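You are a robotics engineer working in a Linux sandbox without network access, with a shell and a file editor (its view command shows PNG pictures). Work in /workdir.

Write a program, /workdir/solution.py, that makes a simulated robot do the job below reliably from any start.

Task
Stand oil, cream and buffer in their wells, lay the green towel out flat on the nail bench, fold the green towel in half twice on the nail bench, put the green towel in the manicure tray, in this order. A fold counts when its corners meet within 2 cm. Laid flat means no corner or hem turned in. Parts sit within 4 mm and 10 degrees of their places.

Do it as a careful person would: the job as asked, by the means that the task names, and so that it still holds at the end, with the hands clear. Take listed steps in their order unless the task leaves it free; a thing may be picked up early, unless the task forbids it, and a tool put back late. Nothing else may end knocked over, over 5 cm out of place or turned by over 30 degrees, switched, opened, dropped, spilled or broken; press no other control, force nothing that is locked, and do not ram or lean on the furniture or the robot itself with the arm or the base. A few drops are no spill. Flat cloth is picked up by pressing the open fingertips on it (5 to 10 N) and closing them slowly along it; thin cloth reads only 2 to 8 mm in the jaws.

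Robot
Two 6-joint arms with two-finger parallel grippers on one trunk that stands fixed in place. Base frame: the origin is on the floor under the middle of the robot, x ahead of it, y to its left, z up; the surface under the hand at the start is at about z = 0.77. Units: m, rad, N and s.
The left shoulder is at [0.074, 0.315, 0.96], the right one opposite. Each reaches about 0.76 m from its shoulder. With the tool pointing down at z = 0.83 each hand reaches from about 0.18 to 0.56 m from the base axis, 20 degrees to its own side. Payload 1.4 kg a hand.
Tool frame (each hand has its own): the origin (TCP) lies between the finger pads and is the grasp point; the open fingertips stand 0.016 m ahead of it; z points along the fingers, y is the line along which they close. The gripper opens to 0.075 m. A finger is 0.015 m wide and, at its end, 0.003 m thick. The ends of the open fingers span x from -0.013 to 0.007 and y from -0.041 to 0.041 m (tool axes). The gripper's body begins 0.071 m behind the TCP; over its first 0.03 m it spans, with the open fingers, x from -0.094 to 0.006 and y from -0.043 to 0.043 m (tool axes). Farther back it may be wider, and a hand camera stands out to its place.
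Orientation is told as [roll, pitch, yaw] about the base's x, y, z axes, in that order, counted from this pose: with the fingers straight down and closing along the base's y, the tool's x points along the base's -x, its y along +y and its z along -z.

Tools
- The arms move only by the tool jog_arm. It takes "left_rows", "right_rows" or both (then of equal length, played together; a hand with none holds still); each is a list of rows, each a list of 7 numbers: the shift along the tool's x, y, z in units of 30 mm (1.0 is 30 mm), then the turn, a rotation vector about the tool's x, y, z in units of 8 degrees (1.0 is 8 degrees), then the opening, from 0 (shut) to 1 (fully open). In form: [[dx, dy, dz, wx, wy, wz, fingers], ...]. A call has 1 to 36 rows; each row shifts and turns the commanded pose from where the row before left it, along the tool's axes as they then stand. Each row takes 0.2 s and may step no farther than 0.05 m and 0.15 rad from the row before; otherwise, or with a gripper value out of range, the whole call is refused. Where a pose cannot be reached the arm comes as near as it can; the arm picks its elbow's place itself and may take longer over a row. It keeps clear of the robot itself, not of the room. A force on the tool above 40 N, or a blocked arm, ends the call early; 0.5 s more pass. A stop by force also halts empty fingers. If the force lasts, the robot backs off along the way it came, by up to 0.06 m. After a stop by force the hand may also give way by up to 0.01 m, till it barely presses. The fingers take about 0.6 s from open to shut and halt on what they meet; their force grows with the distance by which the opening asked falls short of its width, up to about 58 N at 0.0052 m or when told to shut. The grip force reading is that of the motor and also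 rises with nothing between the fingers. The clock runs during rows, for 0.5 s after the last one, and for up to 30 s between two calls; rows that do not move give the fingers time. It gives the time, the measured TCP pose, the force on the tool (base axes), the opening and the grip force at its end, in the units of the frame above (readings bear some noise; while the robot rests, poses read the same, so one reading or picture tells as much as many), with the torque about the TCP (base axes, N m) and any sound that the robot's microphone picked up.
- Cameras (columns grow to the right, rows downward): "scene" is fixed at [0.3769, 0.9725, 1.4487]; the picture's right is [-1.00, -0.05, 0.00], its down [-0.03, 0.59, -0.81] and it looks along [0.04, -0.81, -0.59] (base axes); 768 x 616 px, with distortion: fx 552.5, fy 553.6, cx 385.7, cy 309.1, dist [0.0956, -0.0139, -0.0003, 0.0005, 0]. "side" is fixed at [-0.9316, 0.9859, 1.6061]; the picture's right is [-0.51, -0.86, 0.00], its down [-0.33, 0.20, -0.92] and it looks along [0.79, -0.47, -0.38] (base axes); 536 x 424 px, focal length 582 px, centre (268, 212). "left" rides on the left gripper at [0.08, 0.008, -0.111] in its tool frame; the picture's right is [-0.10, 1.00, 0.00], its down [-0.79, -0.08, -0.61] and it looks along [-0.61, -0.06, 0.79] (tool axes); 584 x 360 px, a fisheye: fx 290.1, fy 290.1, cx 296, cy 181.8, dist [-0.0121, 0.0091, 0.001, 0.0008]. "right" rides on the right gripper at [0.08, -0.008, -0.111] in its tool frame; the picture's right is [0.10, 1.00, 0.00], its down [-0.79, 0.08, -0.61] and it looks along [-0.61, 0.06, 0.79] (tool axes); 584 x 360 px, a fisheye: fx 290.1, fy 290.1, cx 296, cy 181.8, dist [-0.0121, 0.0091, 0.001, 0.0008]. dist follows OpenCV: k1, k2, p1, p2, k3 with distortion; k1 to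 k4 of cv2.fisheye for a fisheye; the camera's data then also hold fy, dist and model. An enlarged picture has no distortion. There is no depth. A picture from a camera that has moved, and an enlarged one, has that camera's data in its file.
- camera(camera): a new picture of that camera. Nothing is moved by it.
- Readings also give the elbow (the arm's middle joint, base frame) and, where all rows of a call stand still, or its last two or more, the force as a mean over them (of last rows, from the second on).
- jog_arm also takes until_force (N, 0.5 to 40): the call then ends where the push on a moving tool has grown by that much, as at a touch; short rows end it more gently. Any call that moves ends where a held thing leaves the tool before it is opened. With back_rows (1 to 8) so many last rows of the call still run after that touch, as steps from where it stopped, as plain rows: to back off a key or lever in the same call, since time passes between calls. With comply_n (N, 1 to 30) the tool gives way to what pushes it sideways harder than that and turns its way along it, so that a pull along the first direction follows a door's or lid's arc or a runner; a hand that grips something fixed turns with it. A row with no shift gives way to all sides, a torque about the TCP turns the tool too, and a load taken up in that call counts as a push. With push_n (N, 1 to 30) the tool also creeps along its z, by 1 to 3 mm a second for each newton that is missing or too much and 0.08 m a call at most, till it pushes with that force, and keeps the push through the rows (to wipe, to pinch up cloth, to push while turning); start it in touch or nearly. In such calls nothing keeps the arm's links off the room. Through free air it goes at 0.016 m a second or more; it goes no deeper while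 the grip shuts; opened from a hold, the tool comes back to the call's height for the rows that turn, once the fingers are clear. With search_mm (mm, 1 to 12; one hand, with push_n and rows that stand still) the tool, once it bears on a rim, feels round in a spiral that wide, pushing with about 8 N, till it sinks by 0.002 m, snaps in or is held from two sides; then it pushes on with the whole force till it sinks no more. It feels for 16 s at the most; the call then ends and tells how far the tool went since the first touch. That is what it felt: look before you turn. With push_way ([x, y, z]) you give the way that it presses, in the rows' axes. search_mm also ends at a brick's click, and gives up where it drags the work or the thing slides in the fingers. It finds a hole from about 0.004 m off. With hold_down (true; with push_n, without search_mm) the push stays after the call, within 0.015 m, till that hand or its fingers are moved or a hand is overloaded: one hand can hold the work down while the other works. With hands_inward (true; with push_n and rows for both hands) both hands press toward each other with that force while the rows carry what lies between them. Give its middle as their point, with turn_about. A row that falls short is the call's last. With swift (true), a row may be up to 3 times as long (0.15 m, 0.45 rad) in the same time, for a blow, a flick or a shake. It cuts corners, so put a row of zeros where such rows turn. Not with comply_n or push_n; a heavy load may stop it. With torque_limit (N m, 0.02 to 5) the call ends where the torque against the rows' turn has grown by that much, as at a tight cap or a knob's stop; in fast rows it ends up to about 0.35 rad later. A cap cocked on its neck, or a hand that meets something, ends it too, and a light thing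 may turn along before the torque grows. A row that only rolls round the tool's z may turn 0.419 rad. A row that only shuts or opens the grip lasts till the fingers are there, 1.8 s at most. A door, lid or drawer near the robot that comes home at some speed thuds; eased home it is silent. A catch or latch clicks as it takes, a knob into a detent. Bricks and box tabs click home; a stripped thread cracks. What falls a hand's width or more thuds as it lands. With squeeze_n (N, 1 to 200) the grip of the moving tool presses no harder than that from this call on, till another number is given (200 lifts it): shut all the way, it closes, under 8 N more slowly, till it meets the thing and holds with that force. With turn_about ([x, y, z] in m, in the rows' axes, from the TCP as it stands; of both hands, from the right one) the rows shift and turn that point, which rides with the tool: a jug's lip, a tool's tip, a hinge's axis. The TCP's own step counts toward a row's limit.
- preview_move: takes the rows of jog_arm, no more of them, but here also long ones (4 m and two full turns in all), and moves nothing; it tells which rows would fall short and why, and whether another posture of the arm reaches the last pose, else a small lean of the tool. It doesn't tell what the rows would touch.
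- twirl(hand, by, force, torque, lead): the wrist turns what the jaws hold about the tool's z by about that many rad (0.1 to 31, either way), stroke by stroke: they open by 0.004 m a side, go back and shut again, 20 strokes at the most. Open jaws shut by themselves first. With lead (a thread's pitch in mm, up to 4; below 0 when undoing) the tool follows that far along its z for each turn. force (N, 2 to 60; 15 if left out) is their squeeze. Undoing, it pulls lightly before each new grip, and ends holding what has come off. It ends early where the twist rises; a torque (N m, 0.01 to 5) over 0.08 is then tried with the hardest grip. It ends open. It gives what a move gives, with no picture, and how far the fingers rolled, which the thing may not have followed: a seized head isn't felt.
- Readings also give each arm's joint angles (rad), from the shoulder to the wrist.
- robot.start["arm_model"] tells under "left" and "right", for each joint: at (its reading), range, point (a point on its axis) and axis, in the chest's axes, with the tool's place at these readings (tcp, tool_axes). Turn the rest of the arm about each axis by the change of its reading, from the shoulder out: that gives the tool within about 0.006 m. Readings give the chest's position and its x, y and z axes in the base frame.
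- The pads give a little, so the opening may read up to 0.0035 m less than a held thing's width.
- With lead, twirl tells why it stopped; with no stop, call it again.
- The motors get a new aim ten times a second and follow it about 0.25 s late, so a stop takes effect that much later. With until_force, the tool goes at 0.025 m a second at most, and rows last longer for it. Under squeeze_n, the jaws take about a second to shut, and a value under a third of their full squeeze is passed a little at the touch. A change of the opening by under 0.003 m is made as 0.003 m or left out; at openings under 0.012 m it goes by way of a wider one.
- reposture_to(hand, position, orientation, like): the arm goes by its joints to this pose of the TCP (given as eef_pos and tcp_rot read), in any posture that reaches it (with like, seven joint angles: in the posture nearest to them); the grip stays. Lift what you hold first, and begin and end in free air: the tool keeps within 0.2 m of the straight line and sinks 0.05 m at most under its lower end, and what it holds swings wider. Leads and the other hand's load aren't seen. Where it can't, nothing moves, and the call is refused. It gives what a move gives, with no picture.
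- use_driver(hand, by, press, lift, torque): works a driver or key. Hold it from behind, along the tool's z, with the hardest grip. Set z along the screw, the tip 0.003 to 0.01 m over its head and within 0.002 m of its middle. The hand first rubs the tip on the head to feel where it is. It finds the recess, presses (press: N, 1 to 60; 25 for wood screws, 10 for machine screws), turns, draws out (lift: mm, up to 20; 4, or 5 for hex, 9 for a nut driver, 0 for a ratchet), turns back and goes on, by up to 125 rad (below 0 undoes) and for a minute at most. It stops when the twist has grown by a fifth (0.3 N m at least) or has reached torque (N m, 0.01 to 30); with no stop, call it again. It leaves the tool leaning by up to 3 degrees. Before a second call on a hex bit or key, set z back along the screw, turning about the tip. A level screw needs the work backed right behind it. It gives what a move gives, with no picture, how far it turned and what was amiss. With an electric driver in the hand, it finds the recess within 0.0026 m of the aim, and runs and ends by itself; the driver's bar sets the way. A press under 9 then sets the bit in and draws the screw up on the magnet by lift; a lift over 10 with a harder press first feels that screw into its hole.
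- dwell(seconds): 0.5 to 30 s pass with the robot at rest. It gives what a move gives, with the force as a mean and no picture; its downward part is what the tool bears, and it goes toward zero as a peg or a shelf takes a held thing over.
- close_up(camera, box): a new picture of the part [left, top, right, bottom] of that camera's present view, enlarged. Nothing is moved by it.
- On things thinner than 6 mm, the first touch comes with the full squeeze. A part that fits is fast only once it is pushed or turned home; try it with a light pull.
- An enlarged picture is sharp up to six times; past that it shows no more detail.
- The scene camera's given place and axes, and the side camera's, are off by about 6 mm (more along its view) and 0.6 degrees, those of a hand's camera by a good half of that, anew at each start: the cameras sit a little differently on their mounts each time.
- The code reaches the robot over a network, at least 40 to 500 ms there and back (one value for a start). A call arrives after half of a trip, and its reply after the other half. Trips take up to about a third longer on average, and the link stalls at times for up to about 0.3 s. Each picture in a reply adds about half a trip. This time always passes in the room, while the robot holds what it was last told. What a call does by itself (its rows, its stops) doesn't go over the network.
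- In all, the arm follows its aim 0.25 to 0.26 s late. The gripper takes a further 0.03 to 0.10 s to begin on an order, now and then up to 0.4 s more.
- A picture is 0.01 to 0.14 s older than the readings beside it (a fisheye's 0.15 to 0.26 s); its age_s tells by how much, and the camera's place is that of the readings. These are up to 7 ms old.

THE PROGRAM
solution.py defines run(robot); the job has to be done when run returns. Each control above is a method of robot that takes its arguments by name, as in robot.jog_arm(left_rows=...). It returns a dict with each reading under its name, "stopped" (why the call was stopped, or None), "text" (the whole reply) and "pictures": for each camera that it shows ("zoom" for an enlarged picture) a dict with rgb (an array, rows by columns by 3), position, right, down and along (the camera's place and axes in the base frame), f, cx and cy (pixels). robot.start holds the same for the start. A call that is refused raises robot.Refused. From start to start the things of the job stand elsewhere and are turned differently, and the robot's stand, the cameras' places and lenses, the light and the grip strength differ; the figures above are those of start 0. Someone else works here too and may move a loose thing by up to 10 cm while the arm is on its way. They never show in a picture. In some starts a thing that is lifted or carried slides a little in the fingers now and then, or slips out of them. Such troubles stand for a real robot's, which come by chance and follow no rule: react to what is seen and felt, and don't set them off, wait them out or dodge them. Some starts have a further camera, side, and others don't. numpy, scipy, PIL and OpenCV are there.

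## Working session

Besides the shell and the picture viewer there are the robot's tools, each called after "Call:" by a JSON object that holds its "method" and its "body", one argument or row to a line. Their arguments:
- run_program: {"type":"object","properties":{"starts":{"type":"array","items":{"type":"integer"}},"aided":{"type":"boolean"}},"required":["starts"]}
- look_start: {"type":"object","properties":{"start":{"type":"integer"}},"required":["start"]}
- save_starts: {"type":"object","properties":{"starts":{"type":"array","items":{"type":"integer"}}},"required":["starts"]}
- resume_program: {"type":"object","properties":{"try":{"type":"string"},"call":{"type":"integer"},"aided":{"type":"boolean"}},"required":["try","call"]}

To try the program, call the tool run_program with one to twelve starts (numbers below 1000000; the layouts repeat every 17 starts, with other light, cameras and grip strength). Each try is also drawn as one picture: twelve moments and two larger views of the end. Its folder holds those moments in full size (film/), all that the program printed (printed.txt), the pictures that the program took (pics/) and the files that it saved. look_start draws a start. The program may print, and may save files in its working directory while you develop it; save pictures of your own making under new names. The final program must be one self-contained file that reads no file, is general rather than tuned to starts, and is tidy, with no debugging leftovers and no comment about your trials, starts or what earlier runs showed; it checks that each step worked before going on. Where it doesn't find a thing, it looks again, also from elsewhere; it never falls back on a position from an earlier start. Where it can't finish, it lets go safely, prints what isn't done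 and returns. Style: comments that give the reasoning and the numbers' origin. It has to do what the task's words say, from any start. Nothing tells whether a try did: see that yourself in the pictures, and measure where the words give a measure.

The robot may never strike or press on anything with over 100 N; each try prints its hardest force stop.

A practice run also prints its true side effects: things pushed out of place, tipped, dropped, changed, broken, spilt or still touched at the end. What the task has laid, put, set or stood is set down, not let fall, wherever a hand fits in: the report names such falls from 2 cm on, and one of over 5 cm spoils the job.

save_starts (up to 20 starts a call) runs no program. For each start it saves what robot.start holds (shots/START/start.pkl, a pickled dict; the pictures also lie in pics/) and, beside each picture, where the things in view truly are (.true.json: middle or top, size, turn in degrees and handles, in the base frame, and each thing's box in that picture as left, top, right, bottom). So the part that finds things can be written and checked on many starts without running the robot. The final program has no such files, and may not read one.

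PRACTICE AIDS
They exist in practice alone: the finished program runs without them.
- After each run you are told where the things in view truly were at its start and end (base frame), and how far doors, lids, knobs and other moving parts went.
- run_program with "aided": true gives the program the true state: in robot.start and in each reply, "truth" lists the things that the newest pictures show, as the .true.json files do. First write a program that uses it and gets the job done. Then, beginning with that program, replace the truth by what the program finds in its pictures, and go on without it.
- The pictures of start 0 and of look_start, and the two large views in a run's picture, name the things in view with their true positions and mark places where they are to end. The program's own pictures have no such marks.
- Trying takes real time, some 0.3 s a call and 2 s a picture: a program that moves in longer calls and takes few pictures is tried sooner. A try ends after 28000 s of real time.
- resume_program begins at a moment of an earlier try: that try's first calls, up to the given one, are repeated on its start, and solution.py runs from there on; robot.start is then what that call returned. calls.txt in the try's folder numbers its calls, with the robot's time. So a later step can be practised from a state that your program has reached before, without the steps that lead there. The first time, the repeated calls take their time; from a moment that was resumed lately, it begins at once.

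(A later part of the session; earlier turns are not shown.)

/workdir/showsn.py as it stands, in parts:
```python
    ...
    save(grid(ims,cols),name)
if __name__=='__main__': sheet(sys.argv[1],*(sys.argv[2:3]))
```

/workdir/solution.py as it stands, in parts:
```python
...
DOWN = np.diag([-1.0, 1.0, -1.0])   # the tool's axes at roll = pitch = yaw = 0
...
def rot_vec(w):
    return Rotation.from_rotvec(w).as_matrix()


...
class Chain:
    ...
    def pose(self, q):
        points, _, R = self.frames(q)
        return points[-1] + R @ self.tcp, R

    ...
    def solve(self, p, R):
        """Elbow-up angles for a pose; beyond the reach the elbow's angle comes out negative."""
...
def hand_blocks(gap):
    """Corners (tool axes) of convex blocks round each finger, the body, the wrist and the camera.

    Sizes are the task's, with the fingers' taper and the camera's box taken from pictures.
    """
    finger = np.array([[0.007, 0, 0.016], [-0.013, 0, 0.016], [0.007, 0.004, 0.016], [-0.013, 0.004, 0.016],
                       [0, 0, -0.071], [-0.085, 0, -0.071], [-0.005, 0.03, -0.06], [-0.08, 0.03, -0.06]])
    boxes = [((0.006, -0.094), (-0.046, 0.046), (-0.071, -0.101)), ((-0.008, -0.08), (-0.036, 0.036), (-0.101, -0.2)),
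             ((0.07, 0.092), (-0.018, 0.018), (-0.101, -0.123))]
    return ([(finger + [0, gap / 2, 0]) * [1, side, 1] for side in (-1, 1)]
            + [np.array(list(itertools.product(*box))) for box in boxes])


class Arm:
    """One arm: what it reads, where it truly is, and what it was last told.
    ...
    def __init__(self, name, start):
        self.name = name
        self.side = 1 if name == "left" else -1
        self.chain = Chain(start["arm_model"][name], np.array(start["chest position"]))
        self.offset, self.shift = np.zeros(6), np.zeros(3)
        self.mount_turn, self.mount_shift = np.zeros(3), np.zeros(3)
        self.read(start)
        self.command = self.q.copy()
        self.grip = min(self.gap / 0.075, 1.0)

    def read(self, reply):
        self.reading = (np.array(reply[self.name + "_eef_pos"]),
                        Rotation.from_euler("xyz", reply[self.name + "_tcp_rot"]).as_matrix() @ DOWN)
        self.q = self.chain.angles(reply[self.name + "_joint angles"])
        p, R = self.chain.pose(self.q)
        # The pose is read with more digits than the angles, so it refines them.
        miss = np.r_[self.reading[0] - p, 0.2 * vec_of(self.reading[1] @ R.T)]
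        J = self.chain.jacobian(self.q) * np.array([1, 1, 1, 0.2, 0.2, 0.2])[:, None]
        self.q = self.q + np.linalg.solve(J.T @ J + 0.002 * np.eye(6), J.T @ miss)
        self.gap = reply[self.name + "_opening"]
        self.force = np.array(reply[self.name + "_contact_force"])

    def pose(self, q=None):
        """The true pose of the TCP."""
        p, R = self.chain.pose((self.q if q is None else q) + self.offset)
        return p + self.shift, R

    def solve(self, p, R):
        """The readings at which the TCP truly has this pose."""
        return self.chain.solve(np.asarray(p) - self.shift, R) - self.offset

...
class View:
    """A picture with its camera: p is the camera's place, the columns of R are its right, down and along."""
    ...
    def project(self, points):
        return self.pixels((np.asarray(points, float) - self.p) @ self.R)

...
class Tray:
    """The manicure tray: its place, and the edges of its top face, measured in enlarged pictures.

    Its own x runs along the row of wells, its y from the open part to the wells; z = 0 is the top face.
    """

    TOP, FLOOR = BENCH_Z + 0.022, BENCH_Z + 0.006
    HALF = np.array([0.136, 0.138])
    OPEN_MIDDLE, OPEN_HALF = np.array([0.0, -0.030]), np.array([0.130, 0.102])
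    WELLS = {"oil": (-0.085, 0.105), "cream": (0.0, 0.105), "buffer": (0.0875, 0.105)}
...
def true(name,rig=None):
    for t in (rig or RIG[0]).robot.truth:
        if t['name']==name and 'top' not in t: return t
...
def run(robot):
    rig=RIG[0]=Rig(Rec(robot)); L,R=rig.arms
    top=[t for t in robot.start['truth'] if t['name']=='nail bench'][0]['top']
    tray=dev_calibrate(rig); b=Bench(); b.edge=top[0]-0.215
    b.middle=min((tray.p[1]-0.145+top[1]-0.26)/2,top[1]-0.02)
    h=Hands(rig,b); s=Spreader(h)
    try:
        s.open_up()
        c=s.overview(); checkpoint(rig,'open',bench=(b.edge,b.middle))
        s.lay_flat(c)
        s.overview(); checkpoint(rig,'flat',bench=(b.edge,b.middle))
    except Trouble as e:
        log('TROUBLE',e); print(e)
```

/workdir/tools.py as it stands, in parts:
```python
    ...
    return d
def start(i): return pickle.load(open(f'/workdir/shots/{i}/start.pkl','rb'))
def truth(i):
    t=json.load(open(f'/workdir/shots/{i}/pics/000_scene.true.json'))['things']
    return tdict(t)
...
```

```bash
cd /workdir && cat > fake.py <<'E'
"""A stand-in robot for dry runs: ideal kinematics, no physics. Pictures show a fixed green polygon."""
import sys, pickle, json, numpy as np, cv2, os
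from scipy.spatial.transform import Rotation
import solution as S
class Fake:
    class Refused(Exception): pass
    def __init__(s,i,poly=None):
        s.start=pickle.load(open(f'/workdir/shots/{i}/start.pkl','rb'))
        s.truth=json.load(open(f'/workdir/shots/{i}/pics/000_scene.true.json'))['things']; s.start['truth']=s.truth
        s.arms={n:S.Arm(n,s.start) for n in S.HANDS}; s.cmd={n:a.reading for n,a in s.arms.items()}
        s.pose=dict(s.cmd); s.gap={n:0.075 for n in S.HANDS}; s.t=0; s.poly=poly; s.rel={}; s.trace=[]
        for n in S.HANDS:
            v=S.View(s.start['pictures'][n]); p,R=s.cmd[n]; s.rel[n]=(R.T@(v.p-p),R.T@v.R)
    def reply(s,**k):
        r=dict(stopped=None,time=s.t,truth=s.truth,**k)
        for n,(p,R) in s.pose.items():
            ch=s.arms[n].chain; q=ch.solve(p,R); a=np.zeros(7); a[ch.USED]=(q-ch.zero)*ch.sign
            r.update({n+'_eef_pos':list(p),n+'_tcp_rot':list(Rotation.from_matrix(R@S.DOWN.T).as_euler('xyz')),n+'_joint angles':list(a),n+'_opening':s.gap[n],n+'_contact_force':[0,0,0],n+'_moment':[0,0,0]})
        return r
    def jog_arm(s,**k):
        for n in S.HANDS:
            rows=k.get(n+'_rows')
            if not rows: continue
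            assert len(rows)<=36
            ch=s.arms[n].chain; q=ch.solve(*s.pose[n])
            for r in rows:
                p,R=s.cmd[n]; assert np.linalg.norm(r[:3])*0.03<=0.05 and np.linalg.norm(r[3:6])*np.radians(8)<=0.15 and 0<=r[6]<=1,r
                s.cmd[n]=(p+R@np.array(r[:3])*0.03,R@S.rot_vec(np.radians(8)*np.array(r[3:6])))
                c=ch.solve(*s.cmd[n])-S.Arm.SAG; q=np.clip(q,c-S.Arm.PLAY,c+S.Arm.PLAY)
                p,R=ch.pose(q); p[2]+=max(0,0.773-(p+R@S.TIP)[2]); s.pose[n]=(p,R); s.gap[n]=max(0.0035,r[6]*0.075); s.trace.append((n,p,R,s.gap[n]))
        s.t+=0.2*max(len(k.get(n+'_rows') or []) for n in S.HANDS)+0.7
        return s.reply()
    def dwell(s,seconds): s.t+=seconds; return s.reply()
    def shot(s,n):
        pic=dict(s.start['pictures'][n])
        if n!='scene':
            p,R=s.pose[n]; pic['position']=p+R@s.rel[n][0]; pic['right'],pic['down'],pic['along']=(R@s.rel[n][1]).T
        v=S.View(pic); im=np.empty_like(v.rgb); im[:]=(200,150,90)
        P=np.concatenate([np.linspace(a,b,30) for a,b in zip(s.poly,np.roll(s.poly,-1,0))]); 
        cv2.fillPoly(im,[(np.clip(v.project(np.c_[P,np.full(len(P),0.773)]),-3e3,3e3)*16).astype(np.int32)],(80,130,80),cv2.LINE_AA,4); pic['rgb']=im; return pic
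    def camera(s,camera): return dict(pictures={camera:s.shot(camera)},truth=s.truth)
    def close_up(s,camera,box): return dict(pictures={'zoom':s.shot(camera)},truth=s.truth)
def go(i,fn=None):
    os.makedirs('/tmp/fk',exist_ok=True); os.chdir('/tmp/fk'); os.system('rm -f /tmp/fk/*')
    f=Fake(i); b=[t for t in f.truth if t['name']=='nail bench'][0]['top']; tr=[t for t in f.truth if t['name']=='manicure tray'][0]
    e=b[0]-0.215; m=min((tr['centre'][1]-0.145+b[1]-0.26)/2,b[1]-0.02)
    f.poly=np.array([[e+0.02,m-0.2],[e+0.29,m-0.2],[e+0.29,m+0.2],[e+0.02,m+0.2]])
    S.dev_calibrate=lambda rig:S.Tray(tr['centre'][:2],np.radians(tr['yaw']))
    S.keepview=lambda v,t:v
    (fn or S.run)(f); return f
if __name__=='__main__':
    for i in map(int,sys.argv[1:]): print('start',i); f=go(i); print(' time',f.t)
E
time python3 fake.py 10 15; cut -c1-110 /tmp/fk/log.txt | head -40
```

```text
start 10
the right hand finds no pinch there
 time 38.5
start 15
 time 138.89999999999995
  14.7    1 #9  press right [-1.  -0.3  3. ] [0 0 0] lean 0 yaw 17 tilt -0.0
  16.6    1 #10  shut right [-1.  -0.3  3. ] 3.5
  17.9    1 #12  took [('right', np.float64(3.5))] [[0.372, -0.274, 0.773], [0.219, -0.296, 0.754], [0.246, -0
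  23.0    1 #13  hung 3.5 [[0.372, -0.274, 0.773], [0.219, -0.296, 0.754], [0.246, -0.302, 0.824], [0.485, -0.
  27.3    1 #14  dragged [[0.372, -0.274, 0.773], [0.219, -0.296, 0.754], [0.246, -0.302, 0.824], [0.485, -0.4
  36.3    1 #20  corner right [489.   77.5] moved [54.  0.] true off 370.5 pinch off [ 0. -5.]
  40.3    1 #22  press right [3.9 2.8 3. ] [0 0 0] lean 31 yaw -270 tilt -0.7
  42.2    1 #23  shut right [3.9 2.8 3. ] 3.5
  43.5    1 #25  took [('right', np.float64(3.5))] [[0.372, -0.274, 0.773], [0.219, -0.296, 0.754], [0.246, -0
  47.8    1 #26  hung 3.5 [[0.372, -0.274, 0.773], [0.219, -0.296, 0.754], [0.246, -0.302, 0.824], [0.485, -0.
  52.1    1 #27  dragged [[0.372, -0.274, 0.773], [0.219, -0.296, 0.754], [0.246, -0.302, 0.824], [0.485, -0.4
  60.3    1 #31  corner left [541.5  77.5] moved [1.5 0. ] true off 390.2 pinch off [ -6. -20.]
  63.7    1 #33  press left [0. 0. 3.] [0 0 0] lean 16 yaw -25 tilt 0.0
  65.6    1 #34  shut left [0. 0. 3.] 3.5
  67.1    1 #36  took [('left', np.float64(3.5))] [[0.372, -0.274, 0.773], [0.219, -0.296, 0.754], [0.246, -0.
  71.1    1 #38   stretch 414.1 24.2 [np.int64(0), np.int64(0)]
  72.2    1 #39   stretch 438.0 24.0 [np.int64(0), np.int64(0)]
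  73.3    1 #40   stretch 450.0 12.0 [np.int64(0), np.int64(0)]
  73.3    1 #40  stretched 450.0 [[0.372, -0.274, 0.773], [0.219, -0.296, 0.754], [0.246, -0.302, 0.824], [0.4
  76.8    1 #42  laid out [[0.372, -0.274, 0.773], [0.219, -0.296, 0.754], [0.246, -0.302, 0.824], [0.485, -0.
  84.0    2 #48  corner right [ 277.5 -317.8] moved [0. 0.] true off 35.2 pinch off [ 6. 18.]
  87.4    2 #50  press right [-0.  -0.1  3. ] [0 0 0] lean 0 yaw -5 tilt -0.1
  89.3    2 #51  shut right [-0.  -0.1  3. ] 3.5
  90.6    2 #53  took [('right', np.float64(3.5))] [[0.372, -0.274, 0.773], [0.219, -0.296, 0.754], [0.246, -0
  94.6    2 #55   stretch 334.1 23.8 [np.int64(0), np.int64(0)]
  95.7    2 #56   stretch 357.9 23.8 [np.int64(0), np.int64(0)]
  96.8    2 #57   stretch 369.9 11.9 [np.int64(0), np.int64(0)]
  96.8    2 #57  stretched 369.9 [[0.372, -0.274, 0.773], [0.219, -0.296, 0.754], [0.246, -0.302, 0.824], [0.4
 100.7    2 #59  laid out [[0.372, -0.274, 0.773], [0.219, -0.296, 0.754], [0.246, -0.302, 0.824], [0.485, -0.
 103.5    2 #61 opened [[0.372, -0.274, 0.773], [0.219, -0.296, 0.754], [0.246, -0.302, 0.824], [0.485, -0.414
 109.0    2 #63 checkpoint open
 114.9    2 #65  corner left [278.  76.] moved [0. 0.] true off 362.4 pinch off [ 16. -15.]
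 114.9    2 #66  corner right [ 278. -320.] moved [-0.6  0.7] true off 36.7 pinch off [16. 15.]
 118.3    2 #68  press left [0. 0. 3.] [0 0 0] lean 0 yaw -45 tilt 0.0
 118.3    2 #68  press right [0. 0. 3.] [0 0 0] lean 0 yaw 45 tilt 0.0
 120.2    2 #69  shut left [0. 0. 3.] 3.5
 120.2    2 #69  shut right [0. 0. 3.] 3.5
 121.5    2 #72  took [('left', np.float64(3.5)), ('right', np.float64(3.5))] [[0.372, -0.274, 0.773], [0.219,
 127.3    2 #74  hangs 366.9 [[0.372, -0.274, 0.773], [0.219, -0.296, 0.754], [0.246, -0.302, 0.824], [0.485, 
 131.4    2 #75  down [array([291.3,  61.7, 781.3]), array([ 292.7, -305.8,  781.8])] [[0.372, -0.274, 0.773],
real	0m3.219s
user	0m3.137s
sys	0m0.288s
```

Call:
{"method": "run_program", "body": {
  "starts": [2,4,7,8,12,15,0,1,3,10,11,14],
  "aided": true
}}

```text
start 2: the program ran to its end; ended at 162 s after 73 calls; force stops 0; side effects: wj towel is still touched; picture: runs/009_start2/film.png
truly, at the start (base frame, m): manicure tray middle [0.467, 0.395, 0.781], turned -90.0 degrees; cuticle oil middle [0.407, 0.32, 0.817], turned -80.0 degrees; hand cream middle [0.422, 0.465, 0.799], turned -105.0 degrees; nail buffer middle [0.392, 0.39, 0.821], turned -78.0 degrees; green towel middle [0.424, -0.235, 0.8], its own corners [[0.449, -0.172, 0.773], [0.315, -0.236, 0.773], [0.334, -0.213, 0.816], [0.54, -0.27, 0.845]], 21% lying open; nail bench top [0.522, 0.065, 0.77], turned -90.0 degrees; manicure tray top [0.437, 0.395, 0.776], turned -90.0 degrees
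truly, at the end (base frame, m): manicure tray middle [0.467, 0.395, 0.781], turned -90.0 degrees; cuticle oil middle [0.407, 0.32, 0.817], turned -80.0 degrees; hand cream middle [0.422, 0.465, 0.799], turned -105.0 degrees; nail buffer middle [0.392, 0.39, 0.821], turned -78.0 degrees; green towel middle [0.43, 0.025, 0.778], its own corners [[0.286, -0.036, 0.773], [0.54, 0.218, 0.793], [0.288, 0.14, 0.772], [0.46, -0.215, 0.799]], 59% lying open; nail bench top [0.522, 0.065, 0.77], turned -90.0 degrees; manicure tray top [0.437, 0.395, 0.776], turned -90.0 degrees; make-up mirror switch middle [0.643, 0.415, 0.811], turned to -18.0 degrees (shut -18.0, open 18.0); remover dispenser middle [0.792, 0.245, 0.817], turned -90.0 degrees; painted swatch middle [0.792, 0.065, 0.777], turned -90.0 degrees; dull acrylic swatch middle [0.792, -0.025, 0.777], turned -90.0 degrees; make-up mirror middle [0.682, 0.505, 0.995], turned -90.0 degrees; make-up mirror cord middle [0.795, 0.457, 0.788]; make-up mirror plug middle [0.84, 0.425, 0.875], turned -90.0 degrees; dust extractor drawer middle [0.611, -0.305, 0.789], slid to -0.0 (shut 0.0, open 0.16); dust filter middle [0.622, -0.305, 0.798], turned -90.0 degrees
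truly, parts that move: dust extractor switch turns from -18 (shut) to 18 (open) degrees: -18 at the start, -18 to -18 on the way, -18 at the end; dust extractor drawer slides from 0 (shut) to 160 (open) mm: -0 at the start, -0 to -0 on the way, -0 at the end; nail drill switch slides from 0 (shut) to 12 (open) mm: -0 at the start, -0 to -0 on the way, -0 at the end; make-up mirror switch turns from -18 (shut) to 18 (open) degrees: -18 at the start, -18 to -18 on the way, -18 at the end
the towel does not come up in the fingers

start 4: the program ran to its end; ended at 202 s after 90 calls; force stops 0; side effects: none; picture: runs/009_start4/film.png
truly, at the start (base frame, m): manicure tray middle [0.468, 0.244, 0.781], turned -87.0 degrees; cuticle oil middle [0.411, 0.166, 0.817], turned -77.0 degrees; hand cream middle [0.419, 0.312, 0.799], turned -102.0 degrees; nail buffer middle [0.393, 0.236, 0.821], turned -75.0 degrees; green towel middle [0.393, -0.366, 0.794], its own corners [[0.399, -0.297, 0.773], [0.266, -0.38, 0.754], [0.297, -0.379, 0.824], [0.542, -0.332, 0.798]], 25% lying open; nail bench top [0.522, -0.085, 0.77], turned -90.0 degrees; manicure tray top [0.438, 0.243, 0.776], turned -87.0 degrees
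truly, at the end (base frame, m): manicure tray middle [0.468, 0.244, 0.781], turned -87.0 degrees; cuticle oil middle [0.411, 0.166, 0.817], turned -77.0 degrees; hand cream middle [0.419, 0.312, 0.799], turned -102.0 degrees; nail buffer middle [0.393, 0.236, 0.821], turned -75.0 degrees; green towel middle [0.41, -0.117, 0.779], its own corners [[0.375, 0.031, 0.781], [0.491, -0.296, 0.787], [0.336, -0.33, 0.774], [0.526, 0.033, 0.775]], 50% lying open; nail bench top [0.522, -0.085, 0.77], turned -90.0 degrees; manicure tray top [0.438, 0.243, 0.776], turned -87.0 degrees; wax pot middle [0.432, 0.69, 0.804], turned -90.0 degrees; pink t-shirt middle [0.458, -0.709, 0.803], its own corners (two of the hem, then the upper outer ends) [[0.45, -0.629, 0.771], [0.46, -0.701, 0.771], [0.359, -0.757, 0.771], [0.531, -0.653, 0.771]], the middle of its top edge [0.434, -0.794, 0.775], 20% lying open; dust extractor switch middle [0.531, -0.59, 0.799], turned to -18.0 degrees (shut -18.0, open 18.0)
truly, parts that move: dust extractor switch turns from -18 (shut) to 18 (open) degrees: -18 at the start, -18 to -18 on the way, -18 at the end; dust extractor drawer slides from 0 (shut) to 160 (open) mm: -0 at the start, -0 to -0 on the way, -0 at the end; nail drill switch slides from 0 (shut) to 12 (open) mm: -0 at the start, -0 to -0 on the way, -0 at the end; make-up mirror switch turns from -18 (shut) to 18 (open) degrees: -18 at the start, -18 to -18 on the way, -18 at the end; nail cupboard right door turns from 0 (shut) to 100 (open) degrees: 0 at the start, 0 to 0 on the way, 0 at the end

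start 7: the program ran to its end; ended at 93 s after 55 calls; force stops 0; side effects: wj towel is still touched; picture: runs/009_start7/film.png
truly, at the start (base frame, m): manicure tray middle [0.462, 0.329, 0.781], turned -92.0 degrees; cuticle oil middle [0.4, 0.256, 0.817], turned -82.0 degrees; hand cream middle [0.419, 0.4, 0.799], turned -107.0 degrees; nail buffer middle [0.387, 0.326, 0.821], turned -80.0 degrees; green towel middle [0.423, -0.261, 0.799], its own corners [[0.449, -0.194, 0.773], [0.315, -0.265, 0.773], [0.326, -0.246, 0.809], [0.536, -0.311, 0.837]], 21% lying open; nail bench top [0.522, 0.015, 0.77], turned -90.0 degrees; manicure tray top [0.432, 0.33, 0.776], turned -92.0 degrees; wax pot middle [0.432, 0.79, 0.804], turned -90.0 degrees; make-up mirror middle [0.682, 0.455, 0.995], turned -90.0 degrees
truly, at the end (base frame, m): manicure tray middle [0.462, 0.329, 0.781], turned -92.0 degrees; cuticle oil middle [0.4, 0.256, 0.817], turned -82.0 degrees; hand cream middle [0.419, 0.4, 0.799], turned -107.0 degrees; nail buffer middle [0.387, 0.326, 0.821], turned -80.0 degrees; green towel middle [0.421, -0.166, 0.78], its own corners [[0.425, -0.4, 0.781], [0.525, -0.031, 0.777], [0.396, 0.027, 0.773], [0.288, -0.176, 0.771]], 42% lying open; nail bench top [0.522, 0.015, 0.77], turned -90.0 degrees; manicure tray top [0.432, 0.33, 0.776], turned -92.0 degrees; dust extractor switch middle [0.531, -0.49, 0.799], turned to -18.0 degrees (shut -18.0, open 18.0); dust extractor drawer middle [0.611, -0.355, 0.789], slid to -0.0 (shut 0.0, open 0.16); dust filter middle [0.622, -0.355, 0.798], turned -90.0 degrees; pink t-shirt middle [0.458, -0.609, 0.803], its own corners (two of the hem, then the upper outer ends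) [[0.45, -0.529, 0.771], [0.46, -0.601, 0.771], [0.359, -0.657, 0.771], [0.531, -0.553, 0.771]], the middle of its top edge [0.434, -0.694, 0.775], 20% lying open; worn gel swatch middle [0.642, -0.355, 0.847], turned -90.0 degrees; dust extractor middle [0.642, -0.385, 0.807], turned -90.0 degrees; painted swatch middle [0.792, 0.015, 0.777], turned -90.0 degrees; dull acrylic swatch middle [0.792, -0.075, 0.777], turned -90.0 degrees; nail drill dock middle [0.662, -0.665, 0.802], turned -90.0 degrees
truly, parts that move: dust extractor switch turns from -18 (shut) to 18 (open) degrees: -18 at the start, -18 to -18 on the way, -18 at the end; dust extractor drawer slides from 0 (shut) to 160 (open) mm: -0 at the start, -0 to -0 on the way, -0 at the end; nail drill switch slides from 0 (shut) to 12 (open) mm: -0 at the start, -0 to -0 on the way, -0 at the end; make-up mirror switch turns from -18 (shut) to 18 (open) degrees: -18 at the start, -18 to -18 on the way, -18 at the end
the towel does not come up in the fingers

start 8: the program ran to its end; ended at 82 s after 45 calls; force stops 0; side effects: none; picture: runs/009_start8/film.png
truly, at the start (base frame, m): manicure tray middle [0.462, 0.344, 0.781], turned 88.0 degrees; cuticle oil middle [0.524, 0.417, 0.817], turned 98.0 degrees; hand cream middle [0.505, 0.272, 0.799], turned 73.0 degrees; nail buffer middle [0.537, 0.346, 0.821], turned 100.0 degrees; green towel middle [0.422, -0.375, 0.795], its own corners [[0.463, -0.313, 0.773], [0.317, -0.35, 0.773], [0.337, -0.325, 0.809], [0.53, -0.469, 0.796]], 23% lying open; nail bench top [0.522, -0.035, 0.77], turned -90.0 degrees; manicure tray top [0.492, 0.343, 0.776], turned 88.0 degrees; wax pot middle [0.432, 0.74, 0.804],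 turned -90.0 degrees; make-up mirror middle [0.682, 0.405, 0.995], turned -90.0 degrees
truly, at the end (base frame, m): manicure tray middle [0.462, 0.344, 0.781], turned 88.0 degrees; cuticle oil middle [0.524, 0.417, 0.817], turned 98.0 degrees; hand cream middle [0.505, 0.272, 0.799], turned 73.0 degrees; nail buffer middle [0.537, 0.346, 0.821], turned 100.0 degrees; green towel middle [0.456, -0.324, 0.782], its own corners [[0.434, -0.108, 0.774], [0.312, -0.357, 0.774], [0.392, -0.485, 0.773], [0.523, -0.294, 0.773]], 50% lying open; nail bench top [0.522, -0.035, 0.77], turned -90.0 degrees; manicure tray top [0.492, 0.343, 0.776], turned 88.0 degrees; dust extractor drawer middle [0.611, -0.405, 0.789], slid to -0.0 (shut 0.0, open 0.16); dust filter middle [0.622, -0.405, 0.798], turned -90.0 degrees; worn gel swatch middle [0.642, -0.405, 0.847], turned -90.0 degrees; shine block middle [0.782, -0.205, 0.783], turned -86.0 degrees; dull acrylic swatch middle [0.792, -0.125, 0.777], turned -90.0 degrees; painted swatch middle [0.792, -0.035, 0.777], turned -90.0 degrees; dust extractor middle [0.642, -0.435, 0.807], turned -90.0 degrees; wax pot middle [0.432, 0.74, 0.804], turned -90.0 degrees; dust extractor switch middle [0.531, -0.54, 0.799], turned to -18.0 degrees (shut -18.0, open 18.0)
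truly, parts that move: dust extractor switch turns from -18 (shut) to 18 (open) degrees: -18 at the start, -18 to -18 on the way, -18 at the end; dust extractor drawer slides from 0 (shut) to 160 (open) mm: -0 at the start, -0 to -0 on the way, -0 at the end; nail drill switch slides from 0 (shut) to 12 (open) mm: -0 at the start, -0 to -0 on the way, -0 at the end
the towel does not come up in the fingers

start 12: the program ran to its end; ended at 22 s after 12 calls; force stops 0; side effects: wj towel is still touched; picture: runs/009_start12/film.png
truly, at the start (base frame, m): manicure tray middle [0.517, 0.395, 0.781], turned -90.0 degrees; cuticle oil middle [0.457, 0.32, 0.817], turned -80.0 degrees; hand cream middle [0.472, 0.465, 0.799], turned -105.0 degrees; nail buffer middle [0.442, 0.39, 0.821], turned -78.0 degrees; green towel middle [0.471, -0.302, 0.796], its own corners [[0.513, -0.245, 0.773], [0.363, -0.262, 0.773], [0.385, -0.25, 0.81], [0.585, -0.409, 0.791]], 24% lying open; nail bench top [0.572, 0.065, 0.77], turned -90.0 degrees; manicure tray top [0.487, 0.395, 0.776], turned -90.0 degrees
truly, at the end (base frame, m): manicure tray middle [0.517, 0.395, 0.781], turned -90.0 degrees; cuticle oil middle [0.457, 0.32, 0.817], turned -80.0 degrees; hand cream middle [0.472, 0.465, 0.799], turned -105.0 degrees; nail buffer middle [0.442, 0.39, 0.821], turned -78.0 degrees; green towel middle [0.473, -0.298, 0.794], its own corners [[0.513, -0.244, 0.773], [0.362, -0.268, 0.773], [0.393, -0.273, 0.845], [0.585, -0.409, 0.791]], 23% lying open; nail bench top [0.572, 0.065, 0.77], turned -90.0 degrees; manicure tray top [0.487, 0.395, 0.776], turned -90.0 degrees; dust extractor switch middle [0.581, -0.44, 0.799], turned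 to -18.0 degrees (shut -18.0, open 18.0); dust extractor drawer middle [0.661, -0.305, 0.789], slid to -0.0 (shut 0.0, open 0.16); dust filter middle [0.672, -0.305, 0.798], turned -90.0 degrees; worn gel swatch middle [0.692, -0.305, 0.847], turned -90.0 degrees; dust extractor middle [0.692, -0.335, 0.807], turned -90.0 degrees; pink t-shirt middle [0.509, -0.559, 0.803], its own corners (two of the hem, then the upper outer ends) [[0.5, -0.479, 0.771], [0.51, -0.551, 0.771], [0.409, -0.607, 0.771], [0.581, -0.503, 0.771]], the middle of its top edge [0.484, -0.644, 0.775], 20% lying open; shine block middle [0.832, -0.105, 0.783], turned -86.0 degrees; nail drill switch middle [0.704, -0.615, 0.87], slid to -0.0 (shut 0.0, open 0.012)
truly, parts that move: dust extractor switch turns from -18 (shut) to 18 (open) degrees: -18 at the start, -18 to -18 on the way, -18 at the end; dust extractor drawer slides from 0 (shut) to 160 (open) mm: -0 at the start, -0 to -0 on the way, -0 at the end; nail drill switch slides from 0 (shut) to 12 (open) mm: -0 at the start, -0 to -0 on the way, -0 at the end
a place is out of the right arm's reach

start 15: the program ran to its end; ended at 172 s after 71 calls; force stops 0; side effects: lit mirror was pushed out of place; picture: runs/009_start15/film.png
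truly, at the start (base frame, m): manicure tray middle [0.417, 0.245, 0.781], turned -90.0 degrees; cuticle oil middle [0.357, 0.17, 0.817], turned -80.0 degrees; hand cream middle [0.372, 0.315, 0.799], turned -105.0 degrees; nail buffer middle [0.342, 0.24, 0.821], turned -78.0 degrees; green towel middle [0.338, -0.339, 0.791], its own corners [[0.372, -0.274, 0.773], [0.219, -0.296, 0.754], [0.246, -0.302, 0.824], [0.485, -0.414, 0.792]], 27% lying open; nail bench top [0.472, -0.085, 0.77], turned -90.0 degrees; manicure tray top [0.387, 0.245, 0.776], turned -90.0 degrees; wax pot middle [0.382, 0.69, 0.804], turned -90.0 degrees; make-up mirror middle [0.632, 0.355, 0.995], turned -90.0 degrees; make-up mirror switch middle [0.593, 0.265, 0.811], turned to -18.0 degrees (shut -18.0, open 18.0); wax heater dial middle [0.501, 0.757, 0.81], turned to 0.0 degrees (shut 0.0, open 180.0)
truly, at the end (base frame, m): manicure tray middle [0.415, 0.228, 0.781], turned -93.0 degrees; cuticle oil middle [0.352, 0.156, 0.817], turned -83.0 degrees; hand cream middle [0.377, 0.298, 0.799], turned -109.0 degrees; nail buffer middle [0.341, 0.226, 0.821], turned -81.0 degrees; green towel middle [0.48, -0.136, 0.785], its own corners [[0.484, -0.322, 0.784], [0.461, 0.026, 0.773], [0.386, -0.039, 0.773], [0.427, -0.334, 0.773]], 41% lying open; nail bench top [0.472, -0.085, 0.77], turned -90.0 degrees; manicure tray top [0.385, 0.23, 0.776], turned -93.0 degrees; dust extractor drawer middle [0.562, -0.455, 0.789], slid to 0.0 (shut 0.0, open 0.16); dust filter middle [0.572, -0.455, 0.798], turned -90.0 degrees; worn gel swatch middle [0.592, -0.455, 0.847], turned -90.0 degrees; dust extractor middle [0.592, -0.485, 0.807], turned -90.0 degrees; make-up mirror switch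 middle [0.537, 0.243, 0.859], turned to -18.0 degrees (shut -18.0, open 18.0); shine block middle [0.732, -0.255, 0.783], turned -86.0 degrees; dull acrylic swatch middle [0.742, -0.175, 0.777], turned -90.0 degrees; painted swatch middle [0.742, -0.085, 0.777], turned -90.0 degrees; remover dispenser middle [0.742, 0.095, 0.817], turned -90.0 degrees
truly, parts that move: make-up mirror switch turns from -18 (shut) to 18 (open) degrees: -18 at the start, -18 to -18 on the way, -18 at the end; wax heater dial turns from 0 (shut) to 180 (open) degrees: 0 at the start, 0 to 0 on the way, 0 at the end; dust extractor switch turns from -18 (shut) to 18 (open) degrees: -18 at the start, -18 to -18 on the way, -18 at the end; dust extractor drawer slides from 0 (shut) to 160 (open) mm: -0 at the start, -0 to -0 on the way, 0 at the end; nail drill switch slides from 0 (shut) to 12 (open) mm: -0 at the start, -0 to -0 on the way, -0 at the end
the towel is no longer under the right hand

start 0: the program ran to its end; ended at 245 s after 123 calls; force stops 0; side effects: none; picture: runs/009_start0/film.png
truly, at the start (base frame, m): manicure tray middle [0.47, 0.443, 0.781], turned 4.0 degrees; cuticle oil middle [0.549, 0.388, 0.817], turned 14.0 degrees; hand cream middle [0.403, 0.394, 0.799], turned -11.0 degrees; nail buffer middle [0.48, 0.368, 0.821], turned 16.0 degrees; green towel middle [0.426, -0.219, 0.792], its own corners [[0.457, -0.149, 0.773], [0.317, -0.203, 0.773], [0.344, -0.318, 0.773], [0.535, -0.262, 0.842]], 26% lying open; nail bench top [0.522, 0.065, 0.77], turned -90.0 degrees; manicure tray top [0.472, 0.413, 0.776], turned 4.0 degrees; dust extractor switch middle [0.531, -0.44, 0.799], turned to -18.0 degrees (shut -18.0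, open 18.0); dust extractor drawer middle [0.611, -0.305, 0.789], slid to -0.0 (shut 0.0, open 0.16); dust filter middle [0.622, -0.305, 0.798], turned -90.0 degrees; worn gel swatch middle [0.642, -0.305, 0.847], turned -90.0 degrees; pink t-shirt middle [0.459, -0.559, 0.803], its own corners (two of the hem, then the upper outer ends) [[0.45, -0.479, 0.771], [0.461, -0.55, 0.771], [0.359, -0.607, 0.771], [0.531, -0.503, 0.771]], the middle of its top edge [0.435, -0.644, 0.775], 20% lying open; dust extractor middle [0.642, -0.335, 0.807], turned -90.0 degrees; nail drill switch middle [0.654, -0.615, 0.87], slid to -0.0 (shut 0.0, open 0.012); nail drill middle [0.67, -0.615, 0.878], turned -90.0 degrees; nail drill dock middle [0.662, -0.615, 0.802], turned -90.0 degrees
truly, at the end (base frame, m): manicure tray middle [0.47, 0.443, 0.781], turned 4.0 degrees; cuticle oil middle [0.549, 0.388, 0.817], turned 14.0 degrees; hand cream middle [0.403, 0.394, 0.799], turned -11.0 degrees; nail buffer middle [0.48, 0.368, 0.821], turned 16.0 degrees; green towel middle [0.401, 0.041, 0.785], its own corners [[0.525, -0.072, 0.799], [0.464, 0.21, 0.776], [0.301, 0.153, 0.773], [0.356, -0.17, 0.778]], 38% lying open; nail bench top [0.522, 0.065, 0.77], turned -90.0 degrees; manicure tray top [0.472, 0.413, 0.776], turned 4.0 degrees; pink t-shirt middle [0.459, -0.559, 0.803], its own corners (two of the hem, then the upper outer ends) [[0.45, -0.479, 0.771], [0.461, -0.55, 0.771], [0.359, -0.607, 0.771], [0.531, -0.503, 0.771]], the middle of its top edge [0.435, -0.644, 0.775], 20% lying open; dust extractor switch middle [0.531, -0.44, 0.799], turned to -18.0 degrees (shut -18.0, open 18.0); blank swatch middle [0.402, -0.785, 0.777], turned -90.0 degrees
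truly, parts that move: dust extractor switch turns from -18 (shut) to 18 (open) degrees: -18 at the start, -18 to -18 on the way, -18 at the end; dust extractor drawer slides from 0 (shut) to 160 (open) mm: -0 at the start, -0 to -0 on the way, -0 at the end; nail drill switch slides from 0 (shut) to 12 (open) mm: -0 at the start, -0 to -0 on the way, -0 at the end; make-up mirror switch turns from -18 (shut) to 18 (open) degrees: -18 at the start, -18 to -18 on the way, -18 at the end; nail cupboard right door turns from 0 (shut) to 100 (open) degrees: 0 at the start, 0 to 0 on the way, 0 at the end

start 1: the program ran to its end; ended at 269 s after 128 calls; force stops 0; side effects: none; picture: runs/009_start1/film.png
truly, at the start (base frame, m): manicure tray middle [0.469, 0.364, 0.781], turned 91.0 degrees; cuticle oil middle [0.528, 0.44, 0.817], turned 101.0 degrees; hand cream middle [0.515, 0.295, 0.799], turned 76.0 degrees; nail buffer middle [0.544, 0.37, 0.821], turned 103.0 degrees; green towel middle [0.411, -0.439, 0.797], its own corners [[0.45, -0.378, 0.773], [0.304, -0.426, 0.773], [0.338, -0.396, 0.825], [0.535, -0.52, 0.805]], 22% lying open; nail bench top [0.522, -0.085, 0.77], turned -90.0 degrees; manicure tray top [0.499, 0.365, 0.776], turned 91.0 degrees; wax pot middle [0.432, 0.69, 0.804], turned -90.0 degrees; make-up mirror middle [0.682, 0.355, 0.995], turned -90.0 degrees
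truly, at the end (base frame, m): manicure tray middle [0.469, 0.364, 0.781], turned 91.0 degrees; cuticle oil middle [0.528, 0.44, 0.817], turned 101.0 degrees; hand cream middle [0.515, 0.295, 0.799], turned 76.0 degrees; nail buffer middle [0.544, 0.37, 0.821], turned 103.0 degrees; green towel middle [0.419, -0.109, 0.778], its own corners [[0.485, -0.254, 0.78], [0.327, 0.114, 0.773], [0.573, 0.004, 0.783], [0.341, -0.339, 0.776]], 57% lying open; nail bench top [0.522, -0.085, 0.77], turned -90.0 degrees; manicure tray top [0.499, 0.365, 0.776], turned 91.0 degrees; wax pot middle [0.432, 0.69, 0.804], turned -90.0 degrees; pink t-shirt middle [0.459, -0.709, 0.803], its own corners (two of the hem, then the upper outer ends) [[0.45, -0.629, 0.771], [0.46, -0.701, 0.771], [0.359, -0.757, 0.771], [0.531, -0.653, 0.771]], the middle of its top edge [0.434, -0.794, 0.775], 20% lying open; dust extractor switch middle [0.531, -0.59, 0.799], turned to -18.0 degrees (shut -18.0, open 18.0)
truly, parts that move: dust extractor switch turns from -18 (shut) to 18 (open) degrees: -18 at the start, -18 to -18 on the way, -18 at the end; make-up mirror switch turns from -18 (shut) to 18 (open) degrees: -18 at the start, -18 to -18 on the way, -18 at the end; wax heater dial turns from 0 (shut) to 180 (open) degrees: 0 at the start, 0 to 0 on the way, 0 at the end; dust extractor drawer slides from 0 (shut) to 160 (open) mm: -0 at the start, -0 to -0 on the way, -0 at the end; nail drill switch slides from 0 (shut) to 12 (open) mm: -0 at the start, -0 to -0 on the way, -0 at the end

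start 3: the program ran to its end; ended at 105 s after 50 calls; force stops 0; side effects: wj towel is still touched; picture: runs/009_start3/film.png
truly, at the start (base frame, m): manicure tray middle [0.519, 0.248, 0.781], turned -91.0 degrees; cuticle oil middle [0.458, 0.173, 0.817], turned -81.0 degrees; hand cream middle [0.475, 0.318, 0.799], turned -106.0 degrees; nail buffer middle [0.444, 0.243, 0.821], turned -79.0 degrees; green towel middle [0.453, -0.438, 0.797], its own corners [[0.483, -0.374, 0.773], [0.343, -0.424, 0.772], [0.362, -0.398, 0.814], [0.585, -0.522, 0.789]], 23% lying open; nail bench top [0.572, -0.085, 0.77], turned -90.0 degrees; manicure tray top [0.489, 0.248, 0.776], turned -91.0 degrees; wax pot middle [0.482, 0.69, 0.804], turned -90.0 degrees
truly, at the end (base frame, m): manicure tray middle [0.519, 0.248, 0.781], turned -91.0 degrees; cuticle oil middle [0.458, 0.173, 0.817], turned -81.0 degrees; hand cream middle [0.475, 0.318, 0.799], turned -106.0 degrees; nail buffer middle [0.444, 0.243, 0.821], turned -79.0 degrees; green towel middle [0.483, -0.275, 0.782], its own corners [[0.373, -0.25, 0.773], [0.592, -0.081, 0.781], [0.499, -0.211, 0.773], [0.479, -0.457, 0.795]], 47% lying open; nail bench top [0.572, -0.085, 0.77], turned -90.0 degrees; manicure tray top [0.489, 0.248, 0.776], turned -91.0 degrees; dust extractor switch middle [0.581, -0.59, 0.799], turned to -18.0 degrees (shut -18.0, open 18.0); dust extractor drawer middle [0.661, -0.455, 0.789], slid to -0.0 (shut 0.0, open 0.16); dust filter middle [0.672, -0.455, 0.798], turned -90.0 degrees; worn gel swatch middle [0.692, -0.455, 0.847], turned -90.0 degrees; pink t-shirt middle [0.508, -0.709, 0.803], its own corners (two of the hem, then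 the upper outer ends) [[0.5, -0.629, 0.771], [0.51, -0.701, 0.771], [0.409, -0.757, 0.771], [0.581, -0.653, 0.771]], the middle of its top edge [0.484, -0.794, 0.775], 20% lying open; dust extractor middle [0.692, -0.485, 0.807], turned -90.0 degrees; painted swatch middle [0.842, -0.085, 0.777], turned -90.0 degrees; dull acrylic swatch middle [0.842, -0.175, 0.777], turned -90.0 degrees; shine block middle [0.832, -0.255, 0.783], turned -86.0 degrees
truly, parts that move: dust extractor switch turns from -18 (shut) to 18 (open) degrees: -18 at the start, -18 to -18 on the way, -18 at the end; make-up mirror switch turns from -18 (shut) to 18 (open) degrees: -18 at the start, -18 to -18 on the way, -18 at the end; dust extractor drawer slides from 0 (shut) to 160 (open) mm: -0 at the start, -0 to -0 on the way, -0 at the end; nail drill switch slides from 0 (shut) to 12 (open) mm: -0 at the start, -0 to -0 on the way, -0 at the end
the left hand finds no pinch there

start 10: the program ran to its end; ended at 129 s after 60 calls; force stops 0; side effects: none; picture: runs/009_start10/film.png
truly, at the start (base frame, m): manicure tray middle [0.561, 0.281, 0.781], turned -89.0 degrees; cuticle oil middle [0.503, 0.205, 0.817], turned -79.0 degrees; hand cream middle [0.515, 0.35, 0.799], turned -104.0 degrees; nail buffer middle [0.487, 0.274, 0.821], turned -77.0 degrees; green towel middle [0.508, -0.331, 0.798], its own corners [[0.554, -0.277, 0.773], [0.403, -0.32, 0.773], [0.422, -0.305, 0.813], [0.614, -0.394, 0.825]], 20% lying open; nail bench top [0.622, -0.035, 0.77], turned -90.0 degrees; manicure tray top [0.531, 0.28, 0.776], turned -89.0 degrees
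truly, at the end (base frame, m): manicure tray middle [0.561, 0.281, 0.781], turned -89.0 degrees; cuticle oil middle [0.503, 0.205, 0.817], turned -79.0 degrees; hand cream middle [0.515, 0.35, 0.799], turned -104.0 degrees; nail buffer middle [0.487, 0.274, 0.821], turned -77.0 degrees; green towel middle [0.531, -0.333, 0.785], its own corners [[0.53, -0.136, 0.773], [0.452, -0.302, 0.773], [0.461, -0.45, 0.773], [0.591, -0.276, 0.773]], 37% lying open; nail bench top [0.622, -0.035, 0.77], turned -90.0 degrees; manicure tray top [0.531, 0.28, 0.776], turned -89.0 degrees; dust extractor drawer middle [0.711, -0.405, 0.789], slid to -0.0 (shut 0.0, open 0.16); dust filter middle [0.722, -0.405, 0.798], turned -90.0 degrees; worn gel swatch middle [0.742, -0.405, 0.847], turned -90.0 degrees; shine block middle [0.882, -0.205, 0.783], turned -86.0 degrees; dull acrylic swatch middle [0.892, -0.125, 0.777], turned -90.0 degrees; dust extractor middle [0.742, -0.435, 0.807], turned -90.0 degrees; painted swatch middle [0.892, -0.035, 0.777], turned -90.0 degrees; dust extractor switch middle [0.631, -0.54, 0.799], turned to -18.0 degrees (shut -18.0, open 18.0)
truly, parts that move: make-up mirror switch turns from -18 (shut) to 18 (open) degrees: -18 at the start, -18 to -18 on the way, -18 at the end; dust extractor drawer slides from 0 (shut) to 160 (open) mm: -0 at the start, -0 to -0 on the way, -0 at the end; dust extractor switch turns from -18 (shut) to 18 (open) degrees: -18 at the start, -18 to -18 on the way, -18 at the end; nail drill switch slides from 0 (shut) to 12 (open) mm: -0 at the start, -0 to -0 on the way, -0 at the end
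the towel does not come up in the fingers

start 11: the program ran to its end; ended at 146 s after 72 calls; force stops 0; side effects: wj towel is still touched; picture: runs/009_start11/film.png
truly, at the start (base frame, m): manicure tray middle [0.522, 0.326, 0.781], turned -90.0 degrees; cuticle oil middle [0.462, 0.252, 0.817], turned -80.0 degrees; hand cream middle [0.477, 0.397, 0.799], turned -105.0 degrees; nail buffer middle [0.447, 0.322, 0.821], turned -78.0 degrees; green towel middle [0.466, -0.324, 0.798], its own corners [[0.508, -0.268, 0.773], [0.362, -0.288, 0.773], [0.394, -0.262, 0.816], [0.585, -0.417, 0.8]], 23% lying open; nail bench top [0.572, 0.015, 0.77], turned -90.0 degrees; manicure tray top [0.492, 0.327, 0.776], turned -90.0 degrees
truly, at the end (base frame, m): manicure tray middle [0.522, 0.326, 0.781], turned -90.0 degrees; cuticle oil middle [0.462, 0.252, 0.817], turned -80.0 degrees; hand cream middle [0.477, 0.397, 0.799], turned -105.0 degrees; nail buffer middle [0.447, 0.322, 0.821], turned -78.0 degrees; green towel middle [0.464, -0.019, 0.811], its own corners [[0.453, -0.239, 0.813], [0.395, 0.12, 0.774], [0.475, 0.111, 0.949], [0.544, -0.016, 0.773]], 36% lying open; nail bench top [0.572, 0.015, 0.77], turned -90.0 degrees; manicure tray top [0.492, 0.327, 0.776], turned -90.0 degrees; worn gel swatch middle [0.692, -0.355, 0.847], turned -90.0 degrees; dust extractor drawer middle [0.661, -0.355, 0.789], slid to -0.0 (shut 0.0, open 0.16); dust filter middle [0.672, -0.355, 0.798], turned -90.0 degrees; dust extractor switch middle [0.581, -0.49, 0.799], turned to -18.0 degrees (shut -18.0, open 18.0); dust extractor middle [0.692, -0.385, 0.807], turned -90.0 degrees; make-up mirror switch middle [0.693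, 0.365, 0.811], turned to -18.0 degrees (shut -18.0, open 18.0); pink t-shirt middle [0.508, -0.609, 0.803], its own corners (two of the hem, then the upper outer ends) [[0.5, -0.529, 0.771], [0.51, -0.601, 0.771], [0.409, -0.657, 0.771], [0.581, -0.553, 0.771]], the middle of its top edge [0.484, -0.694, 0.775], 20% lying open; remover dispenser middle [0.842, 0.195, 0.817], turned -90.0 degrees; make-up mirror middle [0.732, 0.455, 0.995], turned -90.0 degrees
truly, parts that move: dust extractor switch turns from -18 (shut) to 18 (open) degrees: -18 at the start, -18 to -18 on the way, -18 at the end; make-up mirror switch turns from -18 (shut) to 18 (open) degrees: -18 at the start, -18 to -18 on the way, -18 at the end; dust extractor drawer slides from 0 (shut) to 160 (open) mm: -0 at the start, -0 to -0 on the way, -0 at the end; nail drill switch slides from 0 (shut) to 12 (open) mm: -0 at the start, -0 to -0 on the way, -0 at the end
the towel slipped from the fingers

start 14: the program ran to its end; ended at 95 s after 32 calls; force stops 0; side effects: none; picture: runs/009_start14/film.png
truly, at the start (base frame, m): manicure tray middle [0.464, 0.388, 0.781], turned 96.0 degrees; cuticle oil middle [0.517, 0.468, 0.817], turned 106.0 degrees; hand cream middle [0.516, 0.323, 0.799], turned 81.0 degrees; nail buffer middle [0.538, 0.4, 0.821], turned 108.0 degrees; green towel middle [0.391, -0.325, 0.796], its own corners [[0.415, -0.256, 0.773], [0.266, -0.316, 0.759], [0.298, -0.307, 0.824], [0.535, -0.36, 0.804]], 25% lying open; nail bench top [0.522, -0.035, 0.77], turned -90.0 degrees; manicure tray top [0.494, 0.391, 0.776], turned 96.0 degrees; wax pot middle [0.432, 0.74, 0.804], turned -90.0 degrees
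truly, at the end (base frame, m): manicure tray middle [0.464, 0.388, 0.781], turned 96.0 degrees; cuticle oil middle [0.517, 0.468, 0.817], turned 106.0 degrees; hand cream middle [0.516, 0.323, 0.799], turned 81.0 degrees; nail buffer middle [0.538, 0.4, 0.821], turned 108.0 degrees; green towel middle [0.418, -0.373, 0.796], its own corners [[0.426, -0.292, 0.773], [0.351, -0.268, 0.773], [0.452, -0.382, 0.773], [0.503, -0.396, 0.773]], 24% lying open; nail bench top [0.522, -0.035, 0.77], turned -90.0 degrees; manicure tray top [0.494, 0.391, 0.776], turned 96.0 degrees; worn gel swatch middle [0.642, -0.405, 0.847], turned -90.0 degrees; wax pot middle [0.432, 0.74, 0.804], turned -90.0 degrees; dust extractor drawer middle [0.611, -0.405, 0.789], slid to -0.0 (shut 0.0, open 0.16); dust filter middle [0.622, -0.405, 0.798], turned -90.0 degrees; shine block middle [0.782, -0.205, 0.783], turned -86.0 degrees; dull acrylic swatch middle [0.792, -0.125, 0.777], turned -90.0 degrees; painted swatch middle [0.792, -0.035, 0.777], turned -90.0 degrees
truly, parts that move: dust extractor switch turns from -18 (shut) to 18 (open) degrees: -18 at the start, -18 to -18 on the way, -18 at the end; wax heater dial turns from 0 (shut) to 180 (open) degrees: 0 at the start, 0 to 0 on the way, 0 at the end; make-up mirror switch turns from -18 (shut) to 18 (open) degrees: -18 at the start, -18 to -18 on the way, -18 at the end; dust extractor drawer slides from 0 (shut) to 160 (open) mm: -0 at the start, -0 to -0 on the way, -0 at the end; nail drill switch slides from 0 (shut) to 12 (open) mm: -0 at the start, -0 to -0 on the way, -0 at the end
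the right hand finds no pinch there
```

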